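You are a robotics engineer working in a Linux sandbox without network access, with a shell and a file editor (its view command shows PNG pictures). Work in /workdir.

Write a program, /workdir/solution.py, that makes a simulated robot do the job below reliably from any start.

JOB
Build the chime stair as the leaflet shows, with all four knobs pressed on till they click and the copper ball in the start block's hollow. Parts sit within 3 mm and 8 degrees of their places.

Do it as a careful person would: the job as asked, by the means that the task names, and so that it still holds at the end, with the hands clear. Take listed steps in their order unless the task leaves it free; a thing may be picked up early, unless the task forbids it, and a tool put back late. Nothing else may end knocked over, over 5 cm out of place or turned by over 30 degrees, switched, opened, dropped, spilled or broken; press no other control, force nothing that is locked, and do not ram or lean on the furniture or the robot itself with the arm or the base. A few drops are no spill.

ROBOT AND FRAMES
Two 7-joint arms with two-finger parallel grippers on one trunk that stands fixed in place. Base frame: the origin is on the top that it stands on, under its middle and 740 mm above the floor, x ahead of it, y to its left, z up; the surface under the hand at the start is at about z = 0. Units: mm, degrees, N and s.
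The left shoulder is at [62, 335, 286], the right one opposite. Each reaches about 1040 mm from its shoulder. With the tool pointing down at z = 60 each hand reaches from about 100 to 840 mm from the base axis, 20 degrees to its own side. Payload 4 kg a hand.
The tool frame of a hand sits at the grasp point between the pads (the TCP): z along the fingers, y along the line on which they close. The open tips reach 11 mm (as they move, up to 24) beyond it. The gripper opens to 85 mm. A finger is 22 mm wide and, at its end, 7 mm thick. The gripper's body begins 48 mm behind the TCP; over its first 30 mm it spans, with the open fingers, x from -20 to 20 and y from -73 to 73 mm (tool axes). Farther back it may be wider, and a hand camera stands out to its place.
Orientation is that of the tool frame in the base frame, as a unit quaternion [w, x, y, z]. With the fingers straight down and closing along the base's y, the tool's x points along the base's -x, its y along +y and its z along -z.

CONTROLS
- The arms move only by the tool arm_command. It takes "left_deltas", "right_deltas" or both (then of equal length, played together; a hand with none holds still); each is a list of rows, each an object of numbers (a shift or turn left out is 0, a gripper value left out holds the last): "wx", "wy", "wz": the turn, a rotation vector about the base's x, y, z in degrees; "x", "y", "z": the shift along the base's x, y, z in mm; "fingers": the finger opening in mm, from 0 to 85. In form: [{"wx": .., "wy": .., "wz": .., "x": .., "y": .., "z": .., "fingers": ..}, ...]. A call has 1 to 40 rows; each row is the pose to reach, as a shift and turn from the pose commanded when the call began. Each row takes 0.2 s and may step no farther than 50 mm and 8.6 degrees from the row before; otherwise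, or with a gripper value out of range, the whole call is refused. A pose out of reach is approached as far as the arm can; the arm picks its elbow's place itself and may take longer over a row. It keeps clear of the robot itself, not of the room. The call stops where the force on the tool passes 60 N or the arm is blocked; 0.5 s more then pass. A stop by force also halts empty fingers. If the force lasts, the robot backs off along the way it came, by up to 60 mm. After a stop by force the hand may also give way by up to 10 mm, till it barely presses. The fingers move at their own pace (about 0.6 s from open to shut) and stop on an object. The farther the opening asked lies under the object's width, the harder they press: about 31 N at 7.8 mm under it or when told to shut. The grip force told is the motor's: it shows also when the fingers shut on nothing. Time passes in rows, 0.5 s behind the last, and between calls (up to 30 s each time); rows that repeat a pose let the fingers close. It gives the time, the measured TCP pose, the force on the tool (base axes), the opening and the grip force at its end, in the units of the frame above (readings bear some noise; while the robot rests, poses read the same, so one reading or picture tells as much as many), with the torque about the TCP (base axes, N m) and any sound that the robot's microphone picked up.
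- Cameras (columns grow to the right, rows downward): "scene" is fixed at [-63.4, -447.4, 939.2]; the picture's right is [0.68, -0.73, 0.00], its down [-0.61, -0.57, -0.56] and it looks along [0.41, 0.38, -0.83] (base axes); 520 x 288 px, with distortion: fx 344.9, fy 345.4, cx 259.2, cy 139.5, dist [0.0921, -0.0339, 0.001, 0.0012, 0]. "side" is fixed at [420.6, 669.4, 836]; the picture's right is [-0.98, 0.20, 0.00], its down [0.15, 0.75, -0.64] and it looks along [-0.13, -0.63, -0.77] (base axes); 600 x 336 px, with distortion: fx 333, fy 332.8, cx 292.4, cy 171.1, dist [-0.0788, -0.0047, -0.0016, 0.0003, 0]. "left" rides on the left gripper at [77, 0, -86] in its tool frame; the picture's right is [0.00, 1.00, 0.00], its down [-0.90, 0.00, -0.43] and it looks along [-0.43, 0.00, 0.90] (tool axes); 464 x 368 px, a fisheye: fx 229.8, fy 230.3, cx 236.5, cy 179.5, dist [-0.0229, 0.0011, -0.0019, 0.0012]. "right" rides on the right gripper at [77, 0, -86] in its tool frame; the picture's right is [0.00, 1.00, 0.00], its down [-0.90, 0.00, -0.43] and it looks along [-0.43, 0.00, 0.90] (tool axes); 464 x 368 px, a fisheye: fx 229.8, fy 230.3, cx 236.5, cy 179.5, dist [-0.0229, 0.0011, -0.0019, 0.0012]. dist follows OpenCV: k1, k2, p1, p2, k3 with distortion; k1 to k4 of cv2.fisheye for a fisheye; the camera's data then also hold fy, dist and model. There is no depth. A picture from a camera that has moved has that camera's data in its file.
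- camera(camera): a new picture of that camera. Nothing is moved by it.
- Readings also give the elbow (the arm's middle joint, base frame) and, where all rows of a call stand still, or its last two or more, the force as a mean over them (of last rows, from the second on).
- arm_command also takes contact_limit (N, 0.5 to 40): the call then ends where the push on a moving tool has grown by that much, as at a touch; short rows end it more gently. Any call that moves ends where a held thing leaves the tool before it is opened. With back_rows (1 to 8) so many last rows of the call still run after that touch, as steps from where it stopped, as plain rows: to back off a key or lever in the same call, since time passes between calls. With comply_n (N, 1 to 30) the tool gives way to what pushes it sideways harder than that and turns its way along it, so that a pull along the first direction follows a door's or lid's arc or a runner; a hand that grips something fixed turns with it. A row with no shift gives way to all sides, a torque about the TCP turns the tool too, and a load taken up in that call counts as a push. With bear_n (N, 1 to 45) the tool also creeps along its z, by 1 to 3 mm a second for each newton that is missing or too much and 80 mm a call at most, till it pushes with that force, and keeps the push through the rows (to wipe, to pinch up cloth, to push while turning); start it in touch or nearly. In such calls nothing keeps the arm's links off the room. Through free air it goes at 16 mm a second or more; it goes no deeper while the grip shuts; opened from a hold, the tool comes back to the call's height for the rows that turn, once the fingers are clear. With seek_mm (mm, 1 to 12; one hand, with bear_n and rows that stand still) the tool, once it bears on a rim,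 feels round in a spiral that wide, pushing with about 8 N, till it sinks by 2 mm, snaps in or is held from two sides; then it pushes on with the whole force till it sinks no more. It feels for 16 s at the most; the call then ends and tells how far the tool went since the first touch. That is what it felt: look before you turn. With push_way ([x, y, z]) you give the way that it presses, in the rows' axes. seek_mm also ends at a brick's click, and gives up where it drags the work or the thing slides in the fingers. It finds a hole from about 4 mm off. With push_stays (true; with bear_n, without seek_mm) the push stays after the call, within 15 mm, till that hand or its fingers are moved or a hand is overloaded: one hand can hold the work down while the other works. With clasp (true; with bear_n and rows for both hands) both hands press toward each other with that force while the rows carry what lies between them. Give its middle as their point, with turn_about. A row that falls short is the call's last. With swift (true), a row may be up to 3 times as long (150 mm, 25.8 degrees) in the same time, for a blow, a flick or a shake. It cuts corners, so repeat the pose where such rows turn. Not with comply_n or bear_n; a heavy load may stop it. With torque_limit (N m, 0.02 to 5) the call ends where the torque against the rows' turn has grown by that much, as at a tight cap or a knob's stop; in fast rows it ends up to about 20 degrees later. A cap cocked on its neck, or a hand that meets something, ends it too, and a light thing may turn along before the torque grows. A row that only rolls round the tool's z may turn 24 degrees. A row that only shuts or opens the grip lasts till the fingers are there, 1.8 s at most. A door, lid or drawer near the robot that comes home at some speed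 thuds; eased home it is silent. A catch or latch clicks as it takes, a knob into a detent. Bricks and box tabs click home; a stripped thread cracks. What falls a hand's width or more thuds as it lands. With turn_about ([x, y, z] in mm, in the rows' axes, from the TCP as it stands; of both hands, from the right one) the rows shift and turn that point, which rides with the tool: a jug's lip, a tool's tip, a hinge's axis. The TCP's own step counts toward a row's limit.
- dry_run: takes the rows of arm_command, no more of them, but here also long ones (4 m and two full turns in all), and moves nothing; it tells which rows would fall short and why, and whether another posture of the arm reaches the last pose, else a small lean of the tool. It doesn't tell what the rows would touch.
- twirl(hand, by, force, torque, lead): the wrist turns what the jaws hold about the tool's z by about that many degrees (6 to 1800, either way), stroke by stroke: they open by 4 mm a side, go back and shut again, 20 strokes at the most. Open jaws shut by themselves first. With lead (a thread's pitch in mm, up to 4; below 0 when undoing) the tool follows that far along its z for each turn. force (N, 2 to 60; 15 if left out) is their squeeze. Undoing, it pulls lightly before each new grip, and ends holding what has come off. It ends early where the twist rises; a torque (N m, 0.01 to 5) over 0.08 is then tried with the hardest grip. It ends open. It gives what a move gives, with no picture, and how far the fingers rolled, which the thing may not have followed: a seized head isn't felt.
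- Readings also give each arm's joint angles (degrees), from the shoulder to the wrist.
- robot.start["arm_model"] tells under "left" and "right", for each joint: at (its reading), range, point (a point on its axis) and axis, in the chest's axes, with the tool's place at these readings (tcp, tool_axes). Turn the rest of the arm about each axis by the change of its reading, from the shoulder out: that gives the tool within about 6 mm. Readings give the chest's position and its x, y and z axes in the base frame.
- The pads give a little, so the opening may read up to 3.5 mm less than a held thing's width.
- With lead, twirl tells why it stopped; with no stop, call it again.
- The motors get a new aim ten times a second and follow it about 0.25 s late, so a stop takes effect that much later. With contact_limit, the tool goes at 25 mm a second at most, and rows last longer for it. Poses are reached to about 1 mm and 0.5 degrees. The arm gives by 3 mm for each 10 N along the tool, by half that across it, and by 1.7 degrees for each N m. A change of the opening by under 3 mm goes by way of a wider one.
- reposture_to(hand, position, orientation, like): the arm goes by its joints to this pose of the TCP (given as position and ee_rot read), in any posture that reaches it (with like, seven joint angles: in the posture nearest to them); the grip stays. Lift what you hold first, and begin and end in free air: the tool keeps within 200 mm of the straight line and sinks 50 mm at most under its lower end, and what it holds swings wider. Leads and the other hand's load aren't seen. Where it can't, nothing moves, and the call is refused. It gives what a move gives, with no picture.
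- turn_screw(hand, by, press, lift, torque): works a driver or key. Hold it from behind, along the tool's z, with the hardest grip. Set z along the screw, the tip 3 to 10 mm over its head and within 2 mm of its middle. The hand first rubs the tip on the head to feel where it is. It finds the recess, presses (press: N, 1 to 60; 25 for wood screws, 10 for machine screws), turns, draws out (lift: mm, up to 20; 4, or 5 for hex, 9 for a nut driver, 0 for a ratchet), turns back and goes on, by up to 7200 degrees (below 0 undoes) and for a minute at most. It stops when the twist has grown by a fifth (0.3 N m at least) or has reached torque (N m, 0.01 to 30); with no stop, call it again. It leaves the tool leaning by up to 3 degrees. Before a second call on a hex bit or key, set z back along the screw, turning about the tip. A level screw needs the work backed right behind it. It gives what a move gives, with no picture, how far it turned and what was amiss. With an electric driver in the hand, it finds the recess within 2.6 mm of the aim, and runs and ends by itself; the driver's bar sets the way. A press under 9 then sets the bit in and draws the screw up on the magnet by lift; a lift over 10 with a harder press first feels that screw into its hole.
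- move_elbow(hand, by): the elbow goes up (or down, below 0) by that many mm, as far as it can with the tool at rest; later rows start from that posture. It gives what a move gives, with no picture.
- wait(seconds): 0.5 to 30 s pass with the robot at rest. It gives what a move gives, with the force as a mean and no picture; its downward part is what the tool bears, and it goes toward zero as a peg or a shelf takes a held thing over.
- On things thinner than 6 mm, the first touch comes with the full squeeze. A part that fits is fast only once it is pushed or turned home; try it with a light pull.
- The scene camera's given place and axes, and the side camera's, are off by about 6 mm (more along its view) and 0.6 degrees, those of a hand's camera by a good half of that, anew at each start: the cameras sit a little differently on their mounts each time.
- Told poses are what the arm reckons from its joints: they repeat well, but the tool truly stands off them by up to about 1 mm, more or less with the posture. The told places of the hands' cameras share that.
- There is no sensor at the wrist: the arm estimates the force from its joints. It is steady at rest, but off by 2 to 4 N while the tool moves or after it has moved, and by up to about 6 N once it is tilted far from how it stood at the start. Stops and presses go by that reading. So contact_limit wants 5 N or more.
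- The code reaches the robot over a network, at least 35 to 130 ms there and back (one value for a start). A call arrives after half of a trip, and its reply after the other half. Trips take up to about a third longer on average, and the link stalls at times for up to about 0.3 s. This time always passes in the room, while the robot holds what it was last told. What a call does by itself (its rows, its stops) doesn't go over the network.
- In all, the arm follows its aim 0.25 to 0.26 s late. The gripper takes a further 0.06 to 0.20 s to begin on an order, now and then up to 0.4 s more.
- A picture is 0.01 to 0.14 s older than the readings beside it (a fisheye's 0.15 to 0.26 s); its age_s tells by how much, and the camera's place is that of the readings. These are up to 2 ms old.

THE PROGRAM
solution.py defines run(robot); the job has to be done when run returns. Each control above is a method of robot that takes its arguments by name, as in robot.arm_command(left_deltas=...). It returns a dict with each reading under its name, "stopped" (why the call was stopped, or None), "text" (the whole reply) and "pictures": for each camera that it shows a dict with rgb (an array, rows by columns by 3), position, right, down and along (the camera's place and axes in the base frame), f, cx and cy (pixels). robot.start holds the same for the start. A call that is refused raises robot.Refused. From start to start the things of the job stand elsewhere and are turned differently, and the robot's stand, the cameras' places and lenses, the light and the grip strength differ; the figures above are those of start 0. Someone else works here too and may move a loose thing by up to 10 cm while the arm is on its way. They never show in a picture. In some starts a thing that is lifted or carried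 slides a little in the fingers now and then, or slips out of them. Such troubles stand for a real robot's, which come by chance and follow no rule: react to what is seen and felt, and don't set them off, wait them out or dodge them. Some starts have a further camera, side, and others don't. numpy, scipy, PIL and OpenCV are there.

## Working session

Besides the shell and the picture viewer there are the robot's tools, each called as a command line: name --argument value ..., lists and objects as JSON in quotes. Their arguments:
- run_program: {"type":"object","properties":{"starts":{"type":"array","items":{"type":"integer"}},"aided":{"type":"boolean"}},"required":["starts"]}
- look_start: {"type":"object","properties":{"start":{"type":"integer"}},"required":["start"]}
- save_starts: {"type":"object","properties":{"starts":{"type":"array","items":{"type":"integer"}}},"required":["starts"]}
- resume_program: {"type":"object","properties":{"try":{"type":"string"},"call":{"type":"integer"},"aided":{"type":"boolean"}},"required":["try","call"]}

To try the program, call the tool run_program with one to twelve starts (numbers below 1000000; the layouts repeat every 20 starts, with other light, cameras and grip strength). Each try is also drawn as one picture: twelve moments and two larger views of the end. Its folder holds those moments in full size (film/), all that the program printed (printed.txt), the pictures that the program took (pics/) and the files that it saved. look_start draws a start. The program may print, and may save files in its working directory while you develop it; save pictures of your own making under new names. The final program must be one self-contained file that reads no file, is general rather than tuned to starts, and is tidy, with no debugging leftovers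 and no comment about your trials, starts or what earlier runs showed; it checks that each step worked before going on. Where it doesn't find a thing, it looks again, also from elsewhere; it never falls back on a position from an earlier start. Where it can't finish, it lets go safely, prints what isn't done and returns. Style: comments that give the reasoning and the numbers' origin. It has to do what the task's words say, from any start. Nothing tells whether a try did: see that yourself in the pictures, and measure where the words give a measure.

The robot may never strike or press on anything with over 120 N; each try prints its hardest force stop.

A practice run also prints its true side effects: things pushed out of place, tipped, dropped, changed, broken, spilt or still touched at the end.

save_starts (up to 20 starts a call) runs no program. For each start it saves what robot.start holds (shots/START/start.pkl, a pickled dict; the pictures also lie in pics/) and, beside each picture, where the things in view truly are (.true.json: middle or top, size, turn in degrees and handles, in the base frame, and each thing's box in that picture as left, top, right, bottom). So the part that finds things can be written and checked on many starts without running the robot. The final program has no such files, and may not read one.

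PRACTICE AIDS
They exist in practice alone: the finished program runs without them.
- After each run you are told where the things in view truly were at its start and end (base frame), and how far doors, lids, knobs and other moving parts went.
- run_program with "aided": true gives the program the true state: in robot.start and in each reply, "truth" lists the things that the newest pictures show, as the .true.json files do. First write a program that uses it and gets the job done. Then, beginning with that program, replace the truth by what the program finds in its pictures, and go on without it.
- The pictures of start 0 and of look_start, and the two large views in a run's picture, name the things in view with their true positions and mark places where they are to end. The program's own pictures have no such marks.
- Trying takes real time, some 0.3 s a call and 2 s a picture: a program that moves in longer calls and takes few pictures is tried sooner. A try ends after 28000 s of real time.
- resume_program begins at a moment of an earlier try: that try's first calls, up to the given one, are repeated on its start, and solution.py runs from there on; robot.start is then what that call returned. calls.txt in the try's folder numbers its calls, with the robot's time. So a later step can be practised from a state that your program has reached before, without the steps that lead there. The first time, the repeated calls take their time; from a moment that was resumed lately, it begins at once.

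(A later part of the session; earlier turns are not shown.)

```bash
cd /workdir && cat src/c_vision.py src/d_arm.py
```

```text
# ---------------------------------------------------------------- vision

CAMERA = pose(77, 0, -86, wy=-25.5) @ pose(wz=90)       # a hand camera, in its tool's frame


class Guess:
    """A pose to be fitted, and how far it may be off along and about the axes of `pivot`,
    a frame that rides with it."""

    def __init__(self, T, spread, pivot=np.eye(4)):
        self.pivot = pivot
        self.frame = self.prior = T @ pivot
        self.spread = np.array(spread, float)

    @property
    def T(self):
        return self.frame @ inv(self.pivot)

    def strayed(self):
        return numbers(inv(self.prior) @ self.frame)


class View:
    """A picture of a hand's fisheye camera."""

    def __init__(self, picture, tcp, mount, gap):
        self.focal = np.array([picture['f'], picture['fy']])
        self.middle = np.array([picture['cx'], picture['cy']])
        self.distortion = np.array(picture['dist'], float)
        # The camera's axes are told more finely than the tool's; the place is the tool's.
        axes = np.array([picture['right'], picture['down'], picture['along']]).T
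        self.tool = placed(tcp, Rotation.from_matrix(axes @ CAMERA[:3, :3].T))
        self.mount = mount                  # how the camera truly sits, against its told place
        self.error = Guess(np.eye(4), [0.4] * 3 + [0.08] * 3)       # the arm's own error here
        rgb = np.asarray(picture['rgb'], np.float32)
        self.light = rgb * rgb / 255        # blurred edges are even-sided only in linear light
        self.log = np.log(rgb + 8)          # steps in this don't depend on lamp or colour cast
        self.free = self.free_area(gap)

    @property
    def T(self):
        return self.tool @ CAMERA @ self.error.T @ self.mount.T

    @property
    def eye(self):
        return self.T[:3, 3]

    def project(self, points):
        q = apply(inv(self.T), points)
        r = np.hypot(q[..., 0], q[..., 1]) + 1e-9
        angle = np.arctan2(r, q[..., 2])
        bent = angle * np.polyval(np.r_[self.distortion[::-1], 1], angle * angle)
        return q[..., :2] * (bent / r)[..., None] * self.focal + self.middle

    def free_area(self, gap):
        """The pixels inside the lens's circle that don't show the hand itself."""
        free = np.zeros(self.log.shape[:2], np.uint8)
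        cv2.circle(free, tuple(int(v) for v in self.middle), int(1.05 * self.focal[0]), 1, -1)
        free[:3] = free[-3:] = free[:, :3] = free[:, -3:] = 0
        corners = np.array(list(itertools.product((-1, 0, 1), repeat=3)))
        for T, half in hand_shape(round(gap)).solids[:9]:
            pixels = self.project(apply(self.tool @ T, corners * half))
            cv2.fillConvexPoly(free, cv2.convexHull(pixels.round().astype(np.int32)), 0)
        return cv2.erode(free, np.ones((7, 7), np.uint8))

    def sample(self, image, pixels, mode=cv2.INTER_LINEAR):
        return cv2.remap(image, pixels.astype(np.float32), None, mode)

    def shows(self, points):
        pixels = self.project(np.reshape(points, (-1, 1, 3)))
        return self.sample(self.free, pixels, cv2.INTER_NEAREST)[:, 0] > 0

    def hue_miss(self, shape, T):
        """How far the hue of a shape's middle is from what it should be. Where a channel is
        burnt out, the hue is false; so the dimmer half of the points is asked."""
        points = apply(T, shape.skin * [0.6, 0.8, 1])
        points = points[self.shows(points)]
        if len(points) < len(shape.skin) / 4:
            return math.nan
        rgb = np.sqrt(self.sample(self.light, self.project(points[:, None]))[:, 0])
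        dim = np.median(rgb[rgb.max(1) <= np.median(rgb.max(1))], axis=0)
        return abs(wrap(cv2.cvtColor(dim[None, None], cv2.COLOR_RGB2HSV)[0, 0, 0] - shape.hue))

    def table_corner(self):
        """The table is bluer than the walls, by 4 to 10 percent. Ahead and to the right, find
        where that ends. None if the picture doesn't show it."""
        xs, ys = np.arange(150.0, 900, 5), np.arange(-200.0, -900, -5)
        pixels = self.project(np.dstack([*np.meshgrid(xs, ys), np.zeros((len(ys), len(xs)))]))
        blue = self.sample(self.log @ np.float32([-1, 0.5, 0.5]), pixels)
        free = self.sample(self.free, pixels, cv2.INTER_NEAREST) > 0

        def foot(ticks, lines, masks):
            # The upper quartile of a line is the table's, even if a tray lies across most of it.
            profile = [np.percentile(line[mask], 75) if mask.sum() > 8 else math.nan
                       for line, mask in zip(lines, masks)]
            fall = np.nan_to_num(np.convolve(profile, [-1] * 6 + [1] * 6, 'valid') / 6)
            steps = np.flatnonzero(fall > 0.02)         # the last one is the wall's
            return ticks[steps[-1] + 2] if len(steps) else None

        y = foot(ys, blue[:, xs < 650], free[:, xs < 650])
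        if y is None:
            return None
        rows = (ys > y + 20) & (ys < y + 250)
        x = foot(xs[xs > 600], blue[rows][:, xs > 600].T, free[rows][:, xs > 600].T)
        return None if x is None else pose(x, y)

    def find_edges(self, shape, T, others, reach):
        """Look across each visible edge of a shape, within `reach` pixels, for the step in its
        tint. Gives the points, the edges' normals in the picture, the offsets in pixels, and
        weights from 0 (no step) to 1 (a step of about a fifth of the brightness)."""
        edges = shape.facing(apply(inv(T), self.eye))
        points = apply(T, edges[:, :3])
        face, out = edges[:, 3:6] @ T[:3, :3].T, edges[:, 6:9] @ T[:3, :3].T
        pixels = self.project(points)
        along = self.project(points + unit(np.cross(face, out))) - pixels
        seen = self.shows(points) & (norm(along, axis=1) > 0.2)
        seen[seen] = ~others.hide(points[seen], self.eye, np.array([1.2, 1.2, -1.0]))
        if not shape.convex:
            seen[seen] = ~Solids([(shape, T)]).hide(points[seen], self.eye, -0.5)
        if not seen.any():
            return np.zeros((0, 3)), np.zeros((0, 2)), np.zeros(0), np.zeros(0)
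        edges, points, pixels, along = edges[seen], points[seen], pixels[seen], unit(along[seen])
        normal = along[:, ::-1] * [-1, 1]
        normal *= np.sign(((self.project(points + out[seen]) - pixels) * normal).sum(1))[:, None]

        at = np.arange(-reach - 2, reach + 2.01, 0.5)
        across = pixels[:, None] + at[:, None] * normal[:, None]
        # On the shiny ball, the highlight would outweigh the outline in linear light.
        shiny = isinstance(shape, Sphere)
        image = self.log if shiny else self.light
        colour = sum(self.sample(image, across + k * along[:, None]) for k in (-1.2, 0, 1.2))
        value = (colour * edges[:, None, 9:12]).sum(2)
        fall = value[:, :-4] + value[:, 1:-3] - value[:, 3:-1] - value[:, 4:]
        at = at[2:-2]
        peak = (fall[:, 1:-1] >= fall[:, :-2]) & (fall[:, 1:-1] > fall[:, 2:])
        liking = np.where(peak, fall[:, 1:-1] * np.exp(-(at[1:-1] / reach) ** 2), 0)
        rows, best = np.arange(len(points)), liking.argmax(1) + 1
        before, top, after = (fall[rows, best + k] for k in (-1, 0, 1))
        offset = at[best] + 0.25 * (before - after) / np.minimum(before - 2 * top + after, -1e-6)
        contrast = top / (3 if shiny else colour[rows, best + 2].mean(1) + 10)
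        weight = np.clip(contrast / 0.25 - 0.15, 0, 1) * (liking.max(1) > 0)
        return points, normal, np.where(weight > 0, offset, 0), weight

    def sweep(self, shape, centre, radius, z, yaws=None, keep=4):
        """Slide and turn a shape's level edges over the plane at height z, within a square
        round `centre`. Gives the poses that match best."""
        edges = shape.edges[(np.abs(shape.edges[:, 5]) > 0.4) | (shape.edges[:, 8] < -0.9)]
        edges = edges[::1 + len(edges) // 260]
        size = norm(edges[:, :2], axis=1).max()
        cell = float(np.clip(size / 20, 1.5, 4))
        cells, rim = 2 * int(radius / cell) + 1, int(size / cell) + 2
        ticks = (np.arange(cells + 2 * rim) - rim - cells // 2) * cell
        gx, gy = np.meshgrid(centre[0] + ticks, centre[1] + ticks)
        # An edge at the foot of a side shows on the camera's side, like a crease at its top.
        foot = edges[:, 8] < -0.9
        normals = np.where(foot[:, None], edges[:, 3:5], edges[:, 6:8])
        kinds = np.where(foot, CREASE, edges[:, 12])
        slopes, answers = {}, {}

        def answer(level, tint, kind, sector):
            """Real part: the step in this direction. Imaginary part: whether it is in view."""
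            if (level, tint) not in slopes:
                pixels = self.project(np.dstack([gx, gy, np.full_like(gx, z + level)]))
                image = self.sample(self.log @ np.float32(tint), pixels)
                slopes[level, tint] = (np.gradient(cv2.GaussianBlur(image, (0, 0), 0.8)),
                                       self.sample(self.free, pixels, cv2.INTER_NEAREST) > 0)
            if (level, tint, kind, sector) not in answers:
                (dy, dx), free = slopes[level, tint]
                nx, ny, _ = spoke(sector * 22.5)
                free = free & (kind * (nx * (self.eye[0] - gx) + ny * (self.eye[1] - gy)) >= 0)
                step = np.tanh(-(nx * dx + ny * dy) / 0.08)
                answers[level, tint, kind, sector] = (free * (step + 1j)).astype(np.complex64)
            return answers[level, tint, kind, sector]

        if yaws is None:
            yaws = np.arange(0, max(shape.period, 1), min(10, 80 * cell / size))
        keys = [(4 * round(e[2] / 4), tuple(e[9:12]), kind) for e, kind in zip(edges, kinds)]
        best, best_yaw = np.full((cells, cells), -1.0), np.zeros((cells, cells))
        for yaw in yaws:
            places = (apply(pose(wz=yaw), edges[:, :3]) / cell).round().astype(int) + rim
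            sectors = np.round((np.degrees(np.arctan2(*normals.T[::-1])) + yaw) / 22.5) % 16
            total = np.zeros((cells, cells), np.complex64)
            for (i, j, _), key, sector in zip(places, keys, sectors):
                total += answer(*key, sector)[j:j + cells, i:i + cells]
            score = total.real / (total.imag + 0.2 * len(edges))
            best_yaw[score > best] = yaw
            best = np.maximum(best, score)
        found = []
        for _ in range(keep):
            j, i = np.unravel_index(best.argmax(), best.shape)
            if best[j, i] > 0.15:
                found.append(pose(gx[0, i + rim], gy[j + rim, 0], z, wz=best_yaw[j, i]))
            cv2.circle(best, (int(i), int(j)), int(min(size + 3, 20) / cell), -1, -1)
        return found


def fit(views, things, others=(), reaches=(5, 3, 2, 1.5), calibrate=False):
    """Move the guesses in `things`, a list of (shape, Guess), until their edges lie on those
    in the views: robust Gauss-Newton, with a search that narrows from round to round.
    `others` are (shape, pose) pairs that may stand in the way. With `calibrate`, the camera's
    mount and the arm's error in each view are fitted too.
    Gives for each thing the share of its visible edge points that were met; a thing of which
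    little is in view gets a low share."""
    guesses = [guess for _, guess in things]
    if calibrate:
        guesses += [view.error for view in views] + list({view.mount for view in views})
    column = {guess: 6 * k for k, guess in enumerate(guesses)}
    # Blur and shadows make a thing look a little fatter or leaner than it is, which must not be
    # taken for its distance. So each gets one more unknown: that growth, of 0.3 pixels or so.
    growth = np.zeros(len(things))
    stiffness = np.concatenate([*(guess.spread for guess in guesses), growth + 0.3]) ** -2.0
    for reach in reaches:
        slopes, offsets, weights, owners = [], [], [], []
        for k, (shape, guess) in enumerate(things):
            rest = Solids([*others, *((s, g.T) for s, g in things if g is not guess)])
            for view in views:
                points, normal, offset, weight = view.find_edges(shape, guess.T, rest, reach)
                pixels = view.project(points)
                pull = np.stack([((view.project(points + 0.1 * axis) - pixels) * normal).sum(1)
                                 for axis in (X, Y, Z)], 1) / 0.1
                slope = np.zeros((len(points), len(stiffness)))
                slope[:, k - len(things)] = 1
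                for link, T, sign in ((guess, guess.frame, 1), (view.error, view.T, -1),
                                      (view.mount, view.T, -1)):
                    if link in column:
                        lever = np.radians(np.cross(points - T[:3, 3], pull))
                        slope[:, column[link]:column[link] + 6] = sign * np.hstack(
                            [pull @ T[:3, :3], lever @ T[:3, :3]])
                slopes.append(slope)
                offsets.append(offset)
                weights.append(weight)
                owners.append(np.full(len(points), k))
        J, offset, weight, owner = map(np.concatenate, (slopes, offsets, weights, owners))
        strayed = np.concatenate([*(guess.strayed() for guess in guesses), growth])
        step, miss = np.zeros(len(stiffness)), offset * 0
        for _ in range(8):
            # Neighbouring points share their errors, so each counts as good to 0.7 pixels only.
            trust = weight / (1 + (miss / max(0.4, reach / 5)) ** 2) / 0.7 ** 2
            step = np.linalg.solve(J.T @ (J * trust[:, None]) + np.diag(stiffness),
                                   J.T @ (trust * offset) - stiffness * strayed)
            miss = offset - J @ step
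        for guess in guesses:
            guess.frame = guess.frame @ pose(*step[column[guess]:column[guess] + 6])
    met = np.minimum(2 * weight, 1) * (np.abs(miss) < 0.8)
    return [met[owner == k].sum() / ((owner == k).sum() + np.clip(len(shape.edges) / 20, 8, 15))
            for k, (shape, _) in enumerate(things)]


# ---------------------------------------------------------------- arms

class Trouble(Exception):
    """A step didn't go as planned."""


# From the robot's arm model: the links from shoulder to elbow, to wrist, to TCP.
UPPER_ARM, FOREARM, HAND = 421.0, 314.5, 310.0


def downward(x, y, z, facing):
    """The tool pointing down, with its camera on the side that `facing` tells."""
    return pose(x, y, z, wz=facing) @ pose(wx=180)


class Arm:
    def __init__(self, robot, side):
        self.robot, self.side = robot, side
        self.sign = 1 if side == 'left' else -1
        self.shoulder = np.array([60.0, 330 * self.sign, 286])
        self.mount = Guess(np.eye(4), [4] * 3 + [0.5] * 3)
        self.read(robot.start)

    def read(self, reply):
        w, x, y, z = reply[self.side + '_ee_rot']
        self.T = placed(reply[self.side + '_position'], Rotation.from_quat([x, y, z, w]))
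        self.gap = reply[self.side + '_finger_gap']
        self.force = np.array(reply[self.side + '_contact_force'])
        log(self, reply)  #DBG
        return reply

    def posture(self, T):
        """The joint angles for a pose with the elbow straight up, where it is clear of the
        walls and the work; None if that needs a joint within a few degrees of its end."""
        wrist = T[:3, 3] - HAND * T[:3, 2] - self.shoulder
        cosine = (wrist @ wrist - UPPER_ARM ** 2 - FOREARM ** 2) / (2 * UPPER_ARM * FOREARM)
        if not -0.8 < cosine < 0.93:
            return None
        elbow = math.acos(cosine)
        lift = (math.atan2(math.hypot(*wrist[:2]), wrist[2])
                - math.atan2(FOREARM * math.sin(elbow), UPPER_ARM + FOREARM * cosine))
        swing, lift, elbow = np.degrees([math.atan2(wrist[1], wrist[0]), lift, elbow])
        R = (pose(wz=swing) @ pose(wy=lift + elbow))[:3, :3].T @ T[:3, :3]
        twist, bend, roll = np.degrees([math.atan2(R[1, 2], R[0, 2]), math.acos(R[2, 2]),
                                        math.atan2(R[2, 1], -R[2, 0])])
        s = self.sign
        joints = np.array([-s * swing, lift, 0, elbow, s * twist, bend, wrap(s * roll + 180)])
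        if abs(swing) > 130 or abs(twist) > 110 or not 12 < bend < 112 or abs(joints[6]) > 166:
            return None
        return joints

    def links(self, joints):
        """The poses of upper arm, forearm and tool: the inverse of posture()."""
        swing, lift, _, elbow, twist, bend, roll = joints
        s = self.sign
        upper = pose(*self.shoulder, wz=-s * swing) @ pose(wy=lift)
        fore = upper @ pose(z=UPPER_ARM, wy=elbow)
        wrist = fore @ pose(z=FOREARM, wz=s * twist) @ pose(wy=bend)
        return upper, fore, wrist @ pose(z=HAND, wz=s * roll - 180)

    def body(self, T):
        """The arm with its tool at T, as (shape, pose) pairs."""
        shapes = link_shape(UPPER_ARM), link_shape(FOREARM), hand_shape(85)
        return list(zip(shapes, self.links(self.posture(T))))

    def command(self, rows, fingers=None, **options):
        keys = ('x', 'y', 'z', 'wx', 'wy', 'wz')
        grip = {} if fingers is None else {'fingers': float(fingers)}
        options[self.side + '_deltas'] = [dict(zip(keys, map(float, row)), **grip) for row in rows]
        note('cmd', len(rows), np.round(rows[-1], 2), fingers, {k: v for k, v in options.items() if 'deltas' not in k})  #DBG
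        return self.read(self.robot.arm_command(**options))

    def glide(self, shift, turn=(0, 0, 0), step=40.0, **options):
        """A straight move in rows of at most `step` mm. Tells why it stopped early, if it did."""
        count = min(39, max(1, math.ceil(norm(shift) / step), math.ceil(norm(turn) / 8)))
        rows = [np.r_[shift, turn] * min(k / count, 1) for k in range(1, count + 2)]
        return self.command(rows, **options)['stopped']

    def move(self, goal, **options):
        turn = Rotation.from_matrix(goal[:3, :3] @ self.T[:3, :3].T).as_rotvec(degrees=True)
        return self.glide(goal[:3, 3] - self.T[:3, 3], turn, **options)

    def trim(self, position, point=(0, 0, 0), within=0.2):
        """Friction in the joints leaves the tool up to half a mm off. Nudge it until `point`,
        which rides with it, is at `position`."""
        for _ in range(4):
            miss = position - apply(self.T, point)
            if norm(miss[:2]) < within and abs(miss[2]) < 0.8:
                return
            self.glide(0.8 * miss)

    def swing(self, goal):
        """Go by the joints. Unlike long rows, this doesn't let the elbow wander off."""
        x, y, z, w = Rotation.from_matrix(goal[:3, :3]).as_quat().tolist()
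        note('swing', numbers(goal)[:3].round(), round(heading(goal)), self.posture(goal).round())  #DBG
        return self.read(self.robot.reposture_to(
            hand=self.side, position=goal[:3, 3].tolist(), orientation=[w, x, y, z],
            like=self.posture(goal).tolist()))['stopped']

    def fingers(self, gap):
        self.command(np.zeros((2, 6)), fingers=gap)

    def look(self):
        """The arm creeps on for a moment after a move, and a picture is a quarter second old."""
        self.read(self.robot.wait(seconds=0.5))
        picture = self.robot.camera(camera=self.side)['pictures'][self.side]
        view = View(picture, self.T[:3, 3], self.mount, self.gap)
        keep(view, self, picture)  #DBG
        self.T = view.tool
        return view
```

```bash
cd /workdir && cat src/e_parts.py src/f_scene.py
```

```text
# ---------------------------------------------------------------- parts

# A way to hold a part: the tool's pose in the part's frame, the part's width between the pads,
# and what it costs against the best way. A deep grip is the safest, as a part may slide in the
# fingers; where it leaves them no room at the seat, the part is let go `short` above that.
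# `tag` is the same for grips that differ only by a turn that leaves the part looking the same.
Grip = collections.namedtuple('Grip', 'T width short cost tag')

OPEN_BY = 13            # the fingers pass a part this much wider than it is
SQUEEZE = 8             # asking for this much less than the width gives the full 31 N
LEANS = (0, -15, 15, -25, 25, -35, 35, -45, 45)     # about the line on which the fingers close


def make_grip(tag, point, facing, lean, width, depth, aside=0.0, short=0.0, cost=0.0):
    """The pads meet `point` of the part `aside` of their middle. Their lowest corner comes
    `depth` under it."""
    sine, cosine = math.sin(math.radians(lean)), math.cos(math.radians(lean))
    depth = (depth - 11 * abs(sine) + aside * sine) / cosine
    T = downward(*point, facing) @ pose(wy=lean) @ pose(aside, 0, depth - tip_reach(width))
    return Grip(T, width, short, cost + abs(lean) / 8, tag)


class Part:
    """`T` is where it lies (None: not known); `seat` its pose on the base once it is built in.
    `lead` is how far it slides home after it first meets its seat."""

    waits_at = None         # the height of its fixture; None for what lies about
    rise = 24               # the last look before the grip is taken from this much higher
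    leans = LEANS[:3]       # with which it may be built in
    crown = None            # where closed fingers can press it home

    def __init__(self, name, shape, lead, goal=None):
        self.name, self.shape, self.lead, self.goal = name, shape, lead, goal
        self.T = self.seat = None
        self.last_seen = pose(350)

    def target(self):
        """Its place, in the base's frame."""
        return self.goal

    def grips(self, facings, lean):
        raise NotImplementedError


class Stringer(Part):
    waits_at, rise = TRAY_FLOOR, 48

    def __init__(self, groove):
        super().__init__('stringer', stringer_shape(), BASE_TOP - SEAT, groove)

    def grips(self, facings, lean):
        """Over its centre of mass; the camera sees more of it from the low end."""
        return [make_grip((facing, lean), (-13.5, 0, 34), facing, lean, 12, 16, cost=facing / 180)
                for facing in (0, 180)]


class Bar(Part):
    waits_at, crown = RAILS, (0, 0, 5)

    def __init__(self, colour, stringers):
        self.step, self.stringers = list(BAR_COLOURS).index(colour), stringers
        super().__init__(colour + ' bar', bar_shape(self.step, *BAR_COLOURS[colour]), 12 - WASHER)

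    def target(self):
        pin = ((self.step - 2.5) * 27.1, 0, step_top(self.step) + WASHER)
        right, left = sorted((apply(s.seat, pin) for s in self.stringers), key=lambda p: p[1])
        return pose(*(left + right) / 2, wz=math.degrees(math.atan2(*(left - right)[1::-1])) - 90)

    def grips(self, facings, lean):
        """One finger comes down over the next lower bar, which is 3 mm under this one."""
        return [make_grip((facing, lean, under), (0, 0, 2.5), facing, lean, 22, 2.5 + under,
                          short=max(0, under - 1.2), cost=(7 - under) / 2)
                for facing in (90, -90) for under in (7, 1, -1.2)]


class EndPiece(Part):
    """The start block or the end box. Each has two posts for the fences."""

    def __init__(self, name, shape, x, length, height, post):
        super().__init__(name, shape, BASE_TOP - SEAT, pose(x, 0, SEAT))
        self.length, self.height, self.post = length, height, post
        self.depth = min(height - 9, 24)
        self.rise = self.depth + 14

    def collar(self, side):
        """The foot of one of its posts, in the base's frame."""
        return apply(self.seat, (self.post[0], 16 * side, self.post[1]))

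    def grips(self, facings, lean):
        """In place there is no room for a finger between it and the bars, so a grip along its
        length (tag None) serves only for moving it."""
        point = (0, 0, self.height - self.depth / 2)
        sides = [((0, lean), 0, 50), ((180, lean), 180, 50), (None, 90, self.length), (None, 270, self.length)]
        return [make_grip(tag, point, facing, lean, width, self.depth / 2) for tag, facing, width in sides]


class Fence(Part):
    waits_at, rise, crown = 10.0, 30, (0, 0, 43.3)

    def __init__(self, side, block, box):
        super().__init__('fence', fence_shape(), 22.5)
        self.side, self.block, self.box = side, block, box

    def target(self):
        high, low = self.block.collar(self.side), self.box.collar(self.side)
        yaw = math.degrees(math.atan2(*(low - high)[1::-1]))
        return pose(*((high + low) / 2)[:2], low[2], wz=yaw)

    def grips(self, facings, lean):
        """Over the middle of a bar, so that the tips clear the next higher one, and off the
        rail's middle towards the camera, so that this sees an eye from above."""
        return [make_grip((facing, lean), (x, 0, 36 - 0.29 * x), facing, lean, 8, 14, short=9.5)
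                for x, facing in ((13.5, 0), (-13.5, 180))]


class Round(Part):
    """A part that can be taken from any side."""

    leans = LEANS[:1]

    def grips(self, facings, lean):
        """Off-centre and shallow grips are for when it lies against something."""
        return [make_grip((depth, aside, lean * self.upright), (0, 0, self.waist), facing, lean,
                          self.width, depth, aside, self.short(depth),
                          abs(aside) / 4 + (self.depths[0] - depth) / 2)
                for facing in facings for depth in self.depths for aside in (0, -4, 4, -7, 7)]

    def short(self, depth):
        return 0


class Ball(Round):
    width, waist, depths, upright = 13, 6.5, (5.0, 3.0), False

    def __init__(self, block):
        super().__init__('ball', Sphere(6.5, COPPER), 6)
        self.block = block

    def target(self):
        return self.block.seat @ pose(-12, 0, 72)

    def short(self, depth):
        """The tips stop 1.5 mm over the block."""
        return depth + 1


class Knob(Round):
    width, waist, depths, upright = 15, 9.0, (7.5, 4.5, 1.0), True
    crown = (0, 0, 13)

    def __init__(self, piece, side):
        super().__init__('knob', knob_shape(), 22.5 - EYE_HEIGHT)
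        self.piece, self.side = piece, side

    def target(self):
        return pose(*self.piece.collar(self.side) + EYE_HEIGHT * Z)
# ---------------------------------------------------------------- the table and what is on it

CRUISE = 140.0          # what is carried stays this high: the finished stair stands 127 tall
SEEN = 0.5              # a thing counts as seen if this share of its edge points is met

# How far off a guess may be: for a first find, for a thing on a known floor, and for the base.
# Height and tilt are left as free as the arm's own errors need.
ROUGH = (10, 10, 4, 0.5, 0.5, 4)
STANDING = (4, 4, 0.5, 0.15, 0.15, 4)
WORK = (2, 2, 0.8, 0.15, 0.15, 0.7)


class Scene:
    """What is known of the things on the table."""

    def __init__(self):
        stringers = [Stringer(groove) for groove in GROOVES]
        # From the low end upward, so that the fingers always have a free step beside them.
        bars = [Bar(colour, stringers) for colour in reversed(BAR_COLOURS)]
        block = EndPiece('start block', block_shape(), -106, 44, 78, (8, 84))
        box = EndPiece('end box', box_shape(), 106, 42, 25, (-8, 27))
        self.ball = Ball(block)
        self.parts = [*stringers, *bars, block, box, self.ball,         # the leaflet's order
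                      *(Fence(side, block, box) for side in (-1, 1)),
                      *(Knob(piece, side) for piece in (block, box) for side in (-1, 1))]
        self.base = self.corner = None
        self.fixtures = [(mounts_shape(), np.eye(4))]
        self.trays = []
        self.ruled_out = []                 # (kind of part, pose) of what only looked like one

    def stair(self, without=None):
        """The base with the parts that are built in, as one shape."""
        shape = base_shape()
        for part in self.parts:
            if part.seat is not None and part is not without:
                shape.add(part.shape, part.seat)
        return shape

    def around(self, without=None):
        """Everything known but the stair, as (shape, pose) pairs."""
        loose = [(p.shape, p.T) for p in self.parts if p.T is not None and p is not without]
        return self.fixtures + self.trays + loose

    def everything(self, without=None):
        stair = [] if self.base is None else [(self.stair(without), self.base)]
        return self.around(without) + stair

    def floor(self, T):
        """The height of the surface under a pose."""
        floors = [(tray.solids[0][1], at, TRAY_FLOOR) for tray, at in self.trays]
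        for half, at, z in floors:
            if (np.abs(apply(inv(at), T[:3, 3])[:2]) < half[:2]).all():
                return z
        return 0.0

    def facings(self):
        """Directions to try for the hand: all round, and exactly along the base and the trays."""
        along = [heading(T) for T in [self.base] + [at for _, at in self.trays]]
        return [*range(0, 360, 20), *(yaw + turn for yaw in along for turn in range(0, 360, 90))]

    def refit(self, shape, T, views, others, spread=STANDING, turns=True):
        """Fit a shape from T, and from the quarter turns that a sweep might mistake for it."""
        best = (-1, None)
        for turn in range(0, max(shape.period, 1), 90) if turns else [0]:
            guess = Guess(T @ pose(wz=turn), spread)
            share, = fit(views, [(shape, guess)], others, reaches=(6, 4, 2.5, 1.5))
            if shape.hue is not None:       # red, orange and yellow lie only 25 degrees apart
                misses = [view.hue_miss(shape, guess.T) for view in views]
                share *= math.exp(-(np.nanmin([*misses, 180]) / (22 if shape.hue < 90 else 60)) ** 4)
            if share > best[0]:
                best = (share, guess.T)
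        return best

    def find(self, shape, views, z, others, spread=STANDING, centre=None, radius=300, **options):
        """Where the views show a shape, best first, as (share, pose). z None: on the floor."""
        found, tried = [], []
        for view in views:
            middle = view.tool[:2, 3] if centre is None else centre
            for T in view.sweep(shape, middle, radius, 2 if z is None else z, **options):
                if all(apart(T, other) > 3 for other in tried):
                    tried.append(T)
                    start = levelled(T, self.floor(T) if z is None else z)
                    found.append(self.refit(shape, start, views, others, spread, 'yaws' not in options))
        found.sort(key=lambda entry: -entry[0])
        distinct = []
        for share, T in found:
            if share > SEEN and all(apart(T, other) > 12 for _, other in distinct):
                distinct.append((share, T))
        note('find', [(round(s, 2), numbers(T)[:3].round(1).tolist(), round(heading(T), 1)) for s, T in distinct[:6]], 'next', [round(s, 2) for s, _ in found if s <= SEEN][:1])  #DBG
        return distinct

    def spot(self, part, views, **where):
        """Look in these views for a part, and for those of its twins that aren't known yet."""
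        twins = [p for p in self.parts if p.name == part.name and p.T is None and p.seat is None]
        twins.sort(key=lambda p: p is not part)
        note('spot', part.name)  #DBG
        found = self.find(part.shape, views, part.waits_at, self.everything(),
                          keep=3 + len(twins), **where)
        for _, T in found:
            middle = apply(T, part.shape.skin.mean(0))[None]
            if (twins and Solids(self.everything()).clearance(middle, 2) > 1
                    and all(name != part.name or apart(T, at) > 10 for name, at in self.ruled_out)):
                twin = twins.pop(0)
                flipped = part.shape.period == 180 and T[:2, 0] @ twin.last_seen[:2, 0] < 0
                twin.T = T @ pose(wz=180 * flipped)
        return part.T is not None
```

```bash
cd /workdir && cat src/g_job.py src/y_dev.py
```

```text
# ---------------------------------------------------------------- the job

Plan = collections.namedtuple('Plan', 'cost arm take put')

DETOUR = 5              # the cost of setting a part down on the way and taking it anew


class Builder:
    def __init__(self, robot):
        self.scene = Scene()
        self.left, self.right = self.arms = Arm(robot, 'left'), Arm(robot, 'right')
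        self.busy = None                    # the arm that isn't parked

    # ---- moving about

    def parking(self, arm):
        """Out of the other arm's way, and with a view of its own tray."""
        if arm is self.left:
            return downward(370, max(self.scene.base[1, 3] + 380, 400), 260, -90)
        return downward(330, min(self.scene.base[1, 3] - 360, -330), 260, 90)

    def obstacles(self, arm, without=None):
        other = self.right if arm is self.left else self.left
        return Solids(self.scene.everything(without) + other.body(self.parking(other)))

    def park(self):
        if self.busy:
            arm = self.busy
            self.travel(arm, self.parking(arm), 85)
            self.busy = None

    def travel(self, arm, goal, gap=None, load=None):
        """Up to cruising height, across, and down to `goal`. An empty hand takes the opening
        `gap` on the way up; `load` is the skin of what it holds, in the tool's frame."""
        if self.busy is not arm:
            self.park()
            self.busy = arm
        skin = hand_shape(round(max(arm.gap, gap or 0))).skin
        skin = skin if load is None else np.vstack([skin, load])
        start, end = (raised(T, max(0, CRUISE - apply(T, skin)[:, 2].min())) for T in (arm.T, goal))
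        stopped = start[2, 3] > arm.T[2, 3] + 2 and arm.move(start, step=25)
        if gap is not None and abs(gap - arm.gap) > 2:
            arm.command(np.zeros((1, 6)), fingers=gap)
        for stop in self.route(arm, start, end, skin):
            stopped = stopped or arm.swing(stop)
        if not stopped and end[2, 3] > goal[2, 3] + 2:
            stopped = arm.move(goal, step=25)
        if stopped:
            raise Trouble(stopped)

    def route(self, arm, start, end, skin):
        """The poses to swing through. The joints turn evenly, so the hand goes in an arc round
        the shoulder; where that passes too near the leaflet or a wall, it is drawn in."""
        if arm.posture(end) is None:
            raise Trouble('a place is out of reach')
        first, last = arm.posture(start), arm.posture(end)
        if first is None:
            return [end]
        solids = self.obstacles(arm)

        def room(*stops):
            joints = [first, *(arm.posture(T) for T in stops)]
            if any(q is None for q in joints):
                return -math.inf
            return min(solids.clearance(apply(arm.links(a + (b - a) * k / 8)[2], skin), 15)
                       for a, b in zip(joints, joints[1:]) for k in range(1, 8))

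        if room(end) >= 12:
            return [end]
        ways = [[end], [raised(start, 90), raised(end, 90), end]]
        middle = arm.links((first + last) / 2)[2]
        for up, out in itertools.product((60, 120), (0, -80, 80, -160)):
            away = unit(np.r_[middle[:2, 3] - arm.shoulder[:2], 0])
            ways.append([pose(*(out * away + up * Z)) @ middle, end])
        return max(ways, key=lambda stops: room(*stops) - len(stops))

    def view_from(self, x, y):
        """A picture from high over a place, by whichever hand gets there."""
        arms = self.arms if y > self.scene.base[1, 3] + 100 else self.arms[::-1]
        for arm in arms:
            solids = self.obstacles(arm)
            for back, turn in itertools.product((0, 60, 120), (-90, 90, -140, 140, 0)):
                out = unit(np.array([x, y]) - arm.shoulder[:2])
                facing = math.degrees(math.atan2(out[1], out[0])) - turn * arm.sign
                T = downward(x, y, 210, facing)
                T[:2, 3] -= back * out * np.sign(apart(T, pose(*arm.shoulder)) - 400)
                if self.room(arm, T, 85, solids, 25) >= 25:
                    self.travel(arm, T, 85)
                    return [arm.look()]
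        return []

    # ---- getting to know the table

    def survey(self):
        """Find the base and the room, calibrate both cameras on the base, find the parts."""
        scene = self.scene
        for arm in self.arms:
            if arm.swing(downward(370, 230 * arm.sign, 260, -90 * arm.sign)):
                raise Trouble('an arm could not leave its starting place')
        views = {arm: [arm.look()] for arm in self.arms}
        first = views[self.left] + views[self.right]

        def landmark(name, shape, **where):
            found = scene.find(shape, first, 0, scene.fixtures, ROUGH, **where)
            if not found:
                self.left.swing(downward(330, 30, 280, 180))
                found = scene.find(shape, [self.left.look()], 0, scene.fixtures, ROUGH, **where)
            if not found:
                raise Trouble(f'the {name} was not found')
            return levelled(found[0][1], 0)

        scene.base = landmark('base', base_shape(), centre=(300, 0))
        leaflet = leaflet_shape()
        scene.fixtures.append((leaflet, landmark('leaflet', leaflet, centre=(520, 50), yaws=(0,))))
        self.right.swing(self.parking(self.right))
        views[self.right].append(self.right.look())
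        scene.corner = views[self.right][-1].table_corner()
        if scene.corner is None:
            self.right.swing(raised(self.parking(self.right), 100) @ pose(wz=30))
            scene.corner = self.right.look().table_corner()
            self.right.swing(self.parking(self.right))
        if scene.corner is None:
            raise Trouble("the table's corner was not found")
        scene.fixtures.append((walls_shape(), scene.corner))
        note('corner', scene.corner[:2, 3])  #DBG

        for arm in self.arms:
            views[arm] += self.calibrate(arm)
        self.park()
        self.take_stock(views[self.left], views[self.right])

    def calibrate(self, arm):
        """The camera sits up to 6 mm and 0.6 degrees off its told place. Seen from three
        sides, the base shows by how much."""
        scene, views = self.scene, []
        x, y = scene.base[:2, 3]
        out = math.degrees(math.atan2(y - arm.shoulder[1], x - arm.shoulder[0]))
        for turn in (-115, 0, 115):
            self.travel(arm, downward(x, y, 165, out + turn * arm.sign), 85)
            views.append(arm.look())
        base = Guess(scene.base, (10, 10, 0.01, 0.01, 0.01, 3))
        share, = fit(views, [(base_shape(), base)], reaches=(12, 10, 8, 5, 3, 2, 1.5, 1.5),
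                     calibrate=True)
        note('calibrated', share, numbers(arm.mount.T), numbers(base.T))  #DBG
        if share < 0.7:
            raise Trouble('the cameras could not be calibrated on the base')
        scene.base = base.T
        if arm is self.left:
            self.park()
            views.append(arm.look())
        return views

    def take_stock(self, left_views, right_views):
        scene = self.scene
        views = left_views + right_views
        for part in scene.parts:
            if isinstance(part, (Stringer, Bar)) and part.T is None:
                scene.spot(part, [left_views[0], left_views[-1]])
            if isinstance(part, Stringer) and part.T is not None:
                for bar in scene.parts:     # they lie the same way round, letters and all
                    if isinstance(bar, Bar):
                        bar.last_seen = part.T
        # The pale tray hardly shows against the table, but the stringers stand in clips on it.
        stringers = [p.T for p in scene.parts if isinstance(p, Stringer) and p.T is not None]
        if len(stringers) == 2:
            middle = pose(*(stringers[0][:2, 3] + stringers[1][:2, 3]) / 2, wz=heading(stringers[0]))
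            scene.trays.append((pale_tray_shape(), middle @ pose(0, -88.5)))
        tray = tray_shape(148.5, 143, DARK)
        for _, T in scene.find(tray, right_views[:3], 0, scene.everything())[:1]:
            scene.trays.append((tray, levelled(T, 0)))
        for kind, pictures in ((Fence, right_views[:2]), (EndPiece, views), (Round, views)):
            for part in scene.parts:
                if isinstance(part, kind) and part.T is None:
                    scene.spot(part, pictures)
                if isinstance(part, Fence) and kind is Fence and part.T is not None:
                    scene.fixtures.append((fence_stand_shape(), part.T))

    def search(self, part):
        """Go over the whole table, from where the part was last known outward."""
        scene = self.scene
        ys = np.arange(scene.corner[1, 3] + 170, scene.base[1, 3] + 520, 190)
        places = sorted(itertools.product((250, 480), ys), key=lambda p: apart(pose(*p), part.last_seen))
        for x, y in [part.last_seen[:2, 3], *places]:
            if scene.spot(part, self.view_from(x, y), radius=240):
                return
        raise Trouble('it was not found')

    # ---- choosing a grip

    @staticmethod
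    def room(arm, T, gap, solids, enough=5.0):
        """The hand's clearance at T and on the way straight down to it."""
        if arm.posture(T) is None or arm.posture(raised(T, 120)) is None:
            return -math.inf
        skin = apply(T, hand_shape(round(gap)).skin)
        for height in (1.5, 20, 50):        # the tips may come close to what is under them
            enough = solids.clearance(skin + height * Z, enough) if enough > 0 else enough
        return enough

    def rate(self, arm, grips, T, solids, seated=False):
        """For each tag the best of the grips that can be made on a part at T: (cost, grip)."""
        best = {}
        for grip in sorted(grips, key=lambda g: g.cost):
            tool = raised(T @ grip.T, grip.short * seated)
            joints = arm.posture(tool)
            if joints is None:
                continue
            cost = grip.cost + abs(joints[6]) / 200 + max(0, abs(joints[6]) - 145) / 8
            if cost < best.get(grip.tag, [math.inf])[0]:
                room = self.room(arm, tool, grip.width + OPEN_BY, solids, 3.0)
                cost += 4 * (3 - room)
                if room > 1.6 and cost < best.get(grip.tag, [math.inf])[0]:
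                    best[grip.tag] = (cost, grip)
        return best

    def ways(self, part, T, leans, seated=False):
        """The grips that can be made on a part at T, as {(arm, tag): (cost, grip)}."""
        facings, ways = np.array(self.scene.facings()) - heading(T), {}
        for arm in self.arms:
            solids = self.obstacles(arm, part)
            for lean in leans:
                for tag, way in self.rate(arm, part.grips(facings, lean), T, solids, seated).items():
                    ways[arm, tag] = min(way, ways.get((arm, tag), way), key=lambda w: w[0])
                if any(arm is key[0] and cost < abs(lean) / 8 + 1 for key, (cost, _) in ways.items()):
                    if isinstance(part, Round):
                        break
        return ways

    def plans(self, takes, puts):
        """The takes that a put can follow, the best first. Changing arms costs a little."""
        plans = [Plan(cost + puts[key][0] + (key[0] is not self.busy) / 2, key[0], grip, puts[key][1])
                 for key, (cost, grip) in takes.items() if key in puts]
        return sorted(plans, key=lambda plan: plan.cost)

    def plan(self, part):
        """How to take a part and put it in its place. Some lie close under a shoulder, or out of
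        the reach of the arm that reaches their place, or so that the wrist would run out of turn.
        They go by way of a free place on the table, which is then given too."""
        scene = self.scene
        takes = self.ways(part, part.T, LEANS)
        puts = self.ways(part, scene.base @ part.target(), part.leans, seated=True)
        puts = {key: way for key, way in puts.items() if key[1] is not None}
        if not takes or not puts:
            raise Trouble('the hand has no room for it')
        best = [(plan.cost, plan, None) for plan in self.plans(takes, puts)[:1]]
        least = min(cost for cost, _ in takes.values()) + min(cost for cost, _ in puts.values())
        if best and best[0][0] < least + DETOUR:
            return best[0][1:]

        solids = Solids(scene.everything(part)[1:])
        space = norm(part.shape.skin[:, :2], axis=1).max() + 30
        places = [pose(x, y) for x in range(225, 650, 25)
                  for y in np.arange(scene.corner[1, 3] + 100, scene.base[1, 3] + 300, 25)]
        places = [T for T in places if solids.clearance(T[None, :3, 3], space) >= space]
        places.sort(key=lambda T: apart(T, part.T) + 2 * apart(T, scene.base))
        for (arm, _), (cost, grip) in sorted(takes.items(), key=lambda take: take[1][0])[:4]:
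            solids = self.obstacles(arm, part)
            stops = (T @ pose(wz=yaw) for T in places[:40:3] for yaw in range(0, 360, 30))
            for T in stops:
                down = self.rate(arm, [grip], T, solids).get(grip.tag, [math.inf])[0] - grip.cost
                if down < 0.7:
                    onward = self.plans(self.ways(part, T, [0]), puts)
                    if onward and onward[0].cost < least + 2:
                        best.append((cost + onward[0].cost + DETOUR, Plan(cost, arm, grip, grip), T))
                        break
            if best and best[-1][2] is not None:
                break
        if not best:
            raise Trouble('no way to take it was found')
        return min(best, key=lambda entry: entry[0])[1:]

    # ---- handling a part

    def sight(self, arm, part, turns):
        """Measure a part anew from where the hand is. Somebody may have moved it."""
        scene, view, before = self.scene, arm.look(), part.T
        z = scene.floor(before) if part.waits_at is None else part.waits_at
        share, T = scene.refit(part.shape, levelled(before, z), [view], scene.everything(part), turns=turns)
        note('sight', part.name, round(share, 2), numbers(inv(before) @ T), numbers(T))  #DBG
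        shown(view, [(part.shape, T)], scene.everything(part))  #DBG
        part.last_seen = before
        if share < SEEN:
            part.T = None
            scene.spot(part, [view], centre=before[:2, 3], radius=130)
            if part.T is None:
                scene.ruled_out.append((part.name, before))
            raise Trouble('it is not where it was')
        part.T = T
        if apart(T, before) > 8 or abs(wrap(heading(T) - heading(before))) > 8:
            raise Trouble('it lies otherwise than it seemed')

    def take(self, arm, part, grip):
        """Pick a part up. Gives its pose in the tool's frame."""
        self.travel(arm, raised(part.T @ grip.T, part.rise + 65), grip.width + OPEN_BY)
        self.sight(arm, part, turns=isinstance(part, EndPiece))
        if arm.move(raised(part.T @ grip.T, part.rise), step=5, contact_limit=10):
            raise Trouble('something is in the way')
        self.sight(arm, part, turns=False)
        goal = part.T @ grip.T
        arm.move(raised(goal, part.rise - 3))
        if arm.move(goal, step=3, contact_limit=8) and norm(arm.T[:3, 3] - goal[:3, 3]) > 2:
            raise Trouble('the fingers met something')
        arm.trim(goal[:3, 3], within=0.5)
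        arm.fingers(grip.width - SQUEEZE)
        if not self.holds(arm, grip):
            arm.fingers(grip.width + OPEN_BY)
            raise Trouble('the grip missed')
        # The pads centre it and turn it square; along them it stays where it was.
        x, _, z, _, wy, _ = numbers(inv(arm.T) @ goal)
        part.last_seen, part.T = part.T, None
        arm.glide(16 * Z, step=4)
        return pose(x, 0, z, wy=wy)

    @staticmethod
    def holds(arm, grip):
        """The pads give, so the opening reads up to 3.5 mm under the width."""
        return -4.5 < arm.gap - grip.width < 1.5

    def set_down(self, arm, part, held, place, grip):
        goal = place @ inv(held)
        self.travel(arm, raised(goal, 14), load=apply(held, part.shape.skin))
        arm.move(raised(goal, -2), step=1.2, contact_limit=6)
        part.T = levelled(arm.T @ held, place[2, 3])
        arm.fingers(grip.width + OPEN_BY)

    def line_up(self, arm, part, held):
        """Measure the held part and the stair in one picture. Gives the part's pose in the
        tool's frame, and the stair's pose as the arm has to reckon it in this posture."""
        scene, view = self.scene, arm.look()
        stair = scene.stair()
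        pads = inv(held) @ pose(z=tip_reach(arm.gap) - 8)
        tilt = 0.01 if part is scene.ball else 1
        work = Guess(scene.base, WORK)
        share, = fit([view], [(stair, work)], scene.around() + [(part.shape, view.tool @ held)])
        # It may have slid down in the fingers, or swung between them.
        best = (-1, None)
        for slid in (0, 4, 8, 12):
            load = Guess(raised(view.tool @ held, -slid), (0.6, 0.5, 2, 0.3 * tilt, 3 * tilt, 0.3 * tilt), pads)
            met, = fit([view], [(part.shape, load)], scene.around() + [(stair, work.T)], reaches=(6, 4, 2.5, 1.5, 1.5))
            if met > best[0] + 0.04:
                best = (met, load.T)
        note('line_up', round(share, 2), round(best[0], 2), 'work', work.strayed(), 'load', numbers(inv(view.tool @ held @ pads) @ best[1] @ pads), 'off', numbers(inv(work.T @ part.target()) @ best[1]))  #DBG
        shown(view, [(stair, work.T), (part.shape, best[1])], scene.around())  #DBG
        if share < SEEN:
            raise Trouble('the stair is not where it was')
        scene.base = levelled(work.T, 0)
        return inv(view.tool) @ best[1], work.T

    def keep_hold(self, arm, part, held, grip):
        part.last_seen = arm.T @ held
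        if not self.holds(arm, grip):
            arm.look()  #DBG
            raise Trouble('it slipped out')

    def build_in(self, arm, part, held, grip):
        scene, target = self.scene, part.target()
        self.travel(arm, scene.base @ raised(target, part.lead + 30) @ inv(held),
                    load=apply(held, part.shape.skin))
        self.keep_hold(arm, part, held, grip)
        held, work = self.line_up(arm, part, held)
        arm.move(work @ raised(target, part.lead + 6) @ inv(held), step=5, contact_limit=8)

        def off():
            return numbers(inv(work @ target) @ arm.T @ held)

        for attempt in range(4):
            self.keep_hold(arm, part, held, grip)
            held, work = self.line_up(arm, part, held)
            if off()[2] < grip.short + 1:
                break
            above = work @ raised(target, part.lead + 2)
            arm.move(above @ inv(held))
            arm.trim(above[:3, 3], held[:3, 3])
            note('aligned', off())  #DBG
            arm.glide(-(off()[2] - (grip.short or -2)) * Z, step=1.2, contact_limit=7)
            note('descended', off())  #DBG
            if off()[2] > grip.short + 1.2 and attempt > 0:
                arm.command(np.zeros((2, 6)), bear_n=12, seek_mm=3, push_way=[0, 0, -1])
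                note('sought', off())  #DBG
            if isinstance(part, Knob):
                arm.command(np.zeros((6, 6)), bear_n=25)
                note('pressed', off())  #DBG
                break
            if off()[2] < grip.short + 1.2:
                break
        self.keep_hold(arm, part, held, grip)
        arm.fingers(grip.width + OPEN_BY - 3)
        arm.glide(55 * Z, step=12)
        self.inspect(arm, part)
        if part.crown is not None:
            self.press(arm, part)

    def press(self, arm, part):
        """Press a part home with the closed fingers, and feel how high it stands."""
        crown = apply(self.scene.base @ part.seat, part.crown)
        goal = downward(*crown + tip_reach(0) * Z, heading(arm.T))
        if arm.posture(goal) is None:
            return
        arm.move(raised(goal, 12), fingers=0, step=12)
        arm.glide(-14 * Z, step=1.2, contact_limit=7)
        note('felt', arm.T[:3, 3] - goal[:3, 3], arm.force)  #DBG
        if isinstance(part, Knob):
            arm.command(np.zeros((8, 6)), bear_n=40)
            note('felt', arm.T[:3, 3] - goal[:3, 3], arm.force)  #DBG
        arm.glide(20 * Z, step=10)

    def inspect(self, arm, part):
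        scene, view, target = self.scene, arm.look(), part.target()
        stair = scene.stair(part)
        for spread in ((1.5, 1.5, 3, 2, 2, 1.5), (1, 1, 0.2, 0.1, 0.1, 1)):
            work = Guess(scene.base, WORK)
            fit([view], [(stair, work)], scene.around() + [(part.shape, scene.base @ target)])
            guess = Guess(work.T @ target, spread)
            share, = fit([view], [(part.shape, guess)], scene.around() + [(stair, work.T)])
            note('inspect', part.name, round(share, 2), guess.strayed(), 'work', work.strayed())  #DBG
        shown(view, [(stair, work.T), (part.shape, guess.T)], scene.around())  #DBG
        scene.base = levelled(work.T, 0)
        part.seat = levelled(inv(work.T) @ guess.T, target[2, 3]) if isinstance(part, (Stringer, EndPiece)) else target

    def install(self, part):
        for _ in range(4):
            try:
                if part.T is None:
                    self.search(part)
                plan, place = self.plan(part)
                note('plan', part.name, plan.arm.side, round(plan.cost, 1), numbers(plan.take.T), plan.take.tag, None if place is None else numbers(place))  #DBG
                held = self.take(plan.arm, part, plan.take) @ inv(plan.put.T)
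                if place is None:
                    self.build_in(plan.arm, part, held, plan.put)
                    return True
                self.set_down(plan.arm, part, held, place, plan.put)
            except Trouble as trouble:
                note('TROUBLE', part.name, trouble)  #DBG
        return False

    def build(self):
        self.survey()
        for part in self.scene.parts:
            if part.seat is not None: continue  #DBG
            checkpoint(self, part)  #DBG
            if not self.install(part):
                break
        self.park()


def run(robot):
    Builder(robot).build()


# ================= development hooks (not part of the final program)
import time, pickle, os, traceback, copy
np.set_printoptions(suppress=True, linewidth=250, precision=2)
DEV = dict(log=None, calls=0, t0=time.time(), n=0, time=0, offline=False)
def note(*a):
    if DEV['log'] is not None: print(*[str(x).replace('np.float64', '') for x in a], file=DEV['log'], flush=True)
def log(arm, r):
    DEV['time'] = r['time_s']
    extra = [l for l in r['text'].split('\n') if l and not l.startswith(('time_s', 'left_', 'right_', 'chest', 'stopped in row'))]
    extra = [l for l in extra if 'joints allow' not in l]
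    note('   #%d t%.0f/%.0f' % (DEV['calls'], r['time_s'], time.time() - DEV['t0']), arm.side[0], arm.T[:3, 3].round(1), 'F', arm.force.round(1), 'gap', arm.gap, 'q', np.round(r[arm.side + '_joint angles']).astype(int), 'STOP ' + r['stopped'][:90] if r.get('stopped') else '', ' | '.join(extra)[:330] if DEV['calls'] else '')
def keep(view, arm, picture):
    DEV['n'] += 1; view.number = DEV['n']; view.raw = dict(picture=dict(picture), tcp=arm.T[:3, 3].copy(), gap=arm.gap, side=arm.side)
    view.raw['picture'] = {k: np.array(v) if k == 'rgb' else v for k, v in picture.items()}
    note('   view', view.number)
    pickle.dump(dict(view.raw, mount=arm.mount.T), open('view_%03d.pkl' % view.number, 'wb'))
def shown(view, placed, others):
    if DEV['log'] is not None and not DEV['offline']:
        flat = lambda L: [(s.edges if e else None, s.solids, getattr(s, 'radius', 0), s.convex, T) for (s, T), e in L]
        pickle.dump(dict(placed=flat((p, 1) for p in placed), others=flat((p, 0) for p in others)), open('shown_%03d.pkl' % view.number, 'wb'))
def state_of(b):
    s = b.scene; flat = lambda L: [(sh.solids, T) for sh, T in L]
    return dict(base=s.base, corner=s.corner, fixtures=flat(s.fixtures), trays=flat(s.trays), ruled_out=s.ruled_out, mounts=[a.mount.T for a in b.arms], busy=b.busy and b.busy.side,
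                parts=[{k: v for k, v in vars(p).items() if isinstance(v, (np.ndarray, int, float, bool, type(None)))} for p in s.parts], calls=DEV['calls'], n=DEV['n'])
def restore(b, d):
    s = b.scene
    def shape(solids): sh = Shape(); sh.solids = solids; return sh
    s.base, s.corner, s.ruled_out = d['base'], d['corner'], d['ruled_out']
    s.fixtures, s.trays = ([(shape(a), T) for a, T in d[k]] for k in ('fixtures', 'trays'))
    for a, T in zip(b.arms, d['mounts']): a.mount = Guess(T, [.3] * 3 + [.05] * 3)
    for p, v in zip(s.parts, d['parts']): vars(p).update({k: v[k] for k in ('T', 'seat', 'last_seen')})
    b.busy = {'left': b.left, 'right': b.right, None: None}[d['busy']]; DEV['calls'] = d['calls']; DEV['n'] = d['n']
class Enough(Exception): pass
def checkpoint(b, part):
    k = b.scene.parts.index(part); note('=====', k, part.name, 'call', DEV['calls'], 't', DEV['time'])
    pickle.dump(state_of(b), open('state_%02d.pkl' % k, 'wb'))
    if k >= CONFIG.get('until', 99): raise Enough()
class Counting:
    def __init__(s, r): s.r = r; s.start = r.start; s.Refused = r.Refused
    def __getattr__(s, n):
        def f(**k): DEV['calls'] += 1; return getattr(s.r, n)(**k)
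        return f
_run = run
def run(robot):
    DEV['log'] = open('log.txt', 'w')
    try:
        if 'state' in CONFIG:
            def survey(b):
                restore(b, pickle.loads(CONFIG['state']))
            Builder.survey = survey
        _run(Counting(robot))
    except Enough: pass
    except Exception:
        note(traceback.format_exc()); print(traceback.format_exc()[-600:])
    note('END', DEV['time'], time.time() - DEV['t0']); DEV['log'].close()
    print(' ; '.join(l.strip()[:100] for l in open('log.txt') if l.startswith(('TROUBLE', 'END')))[:900])
```

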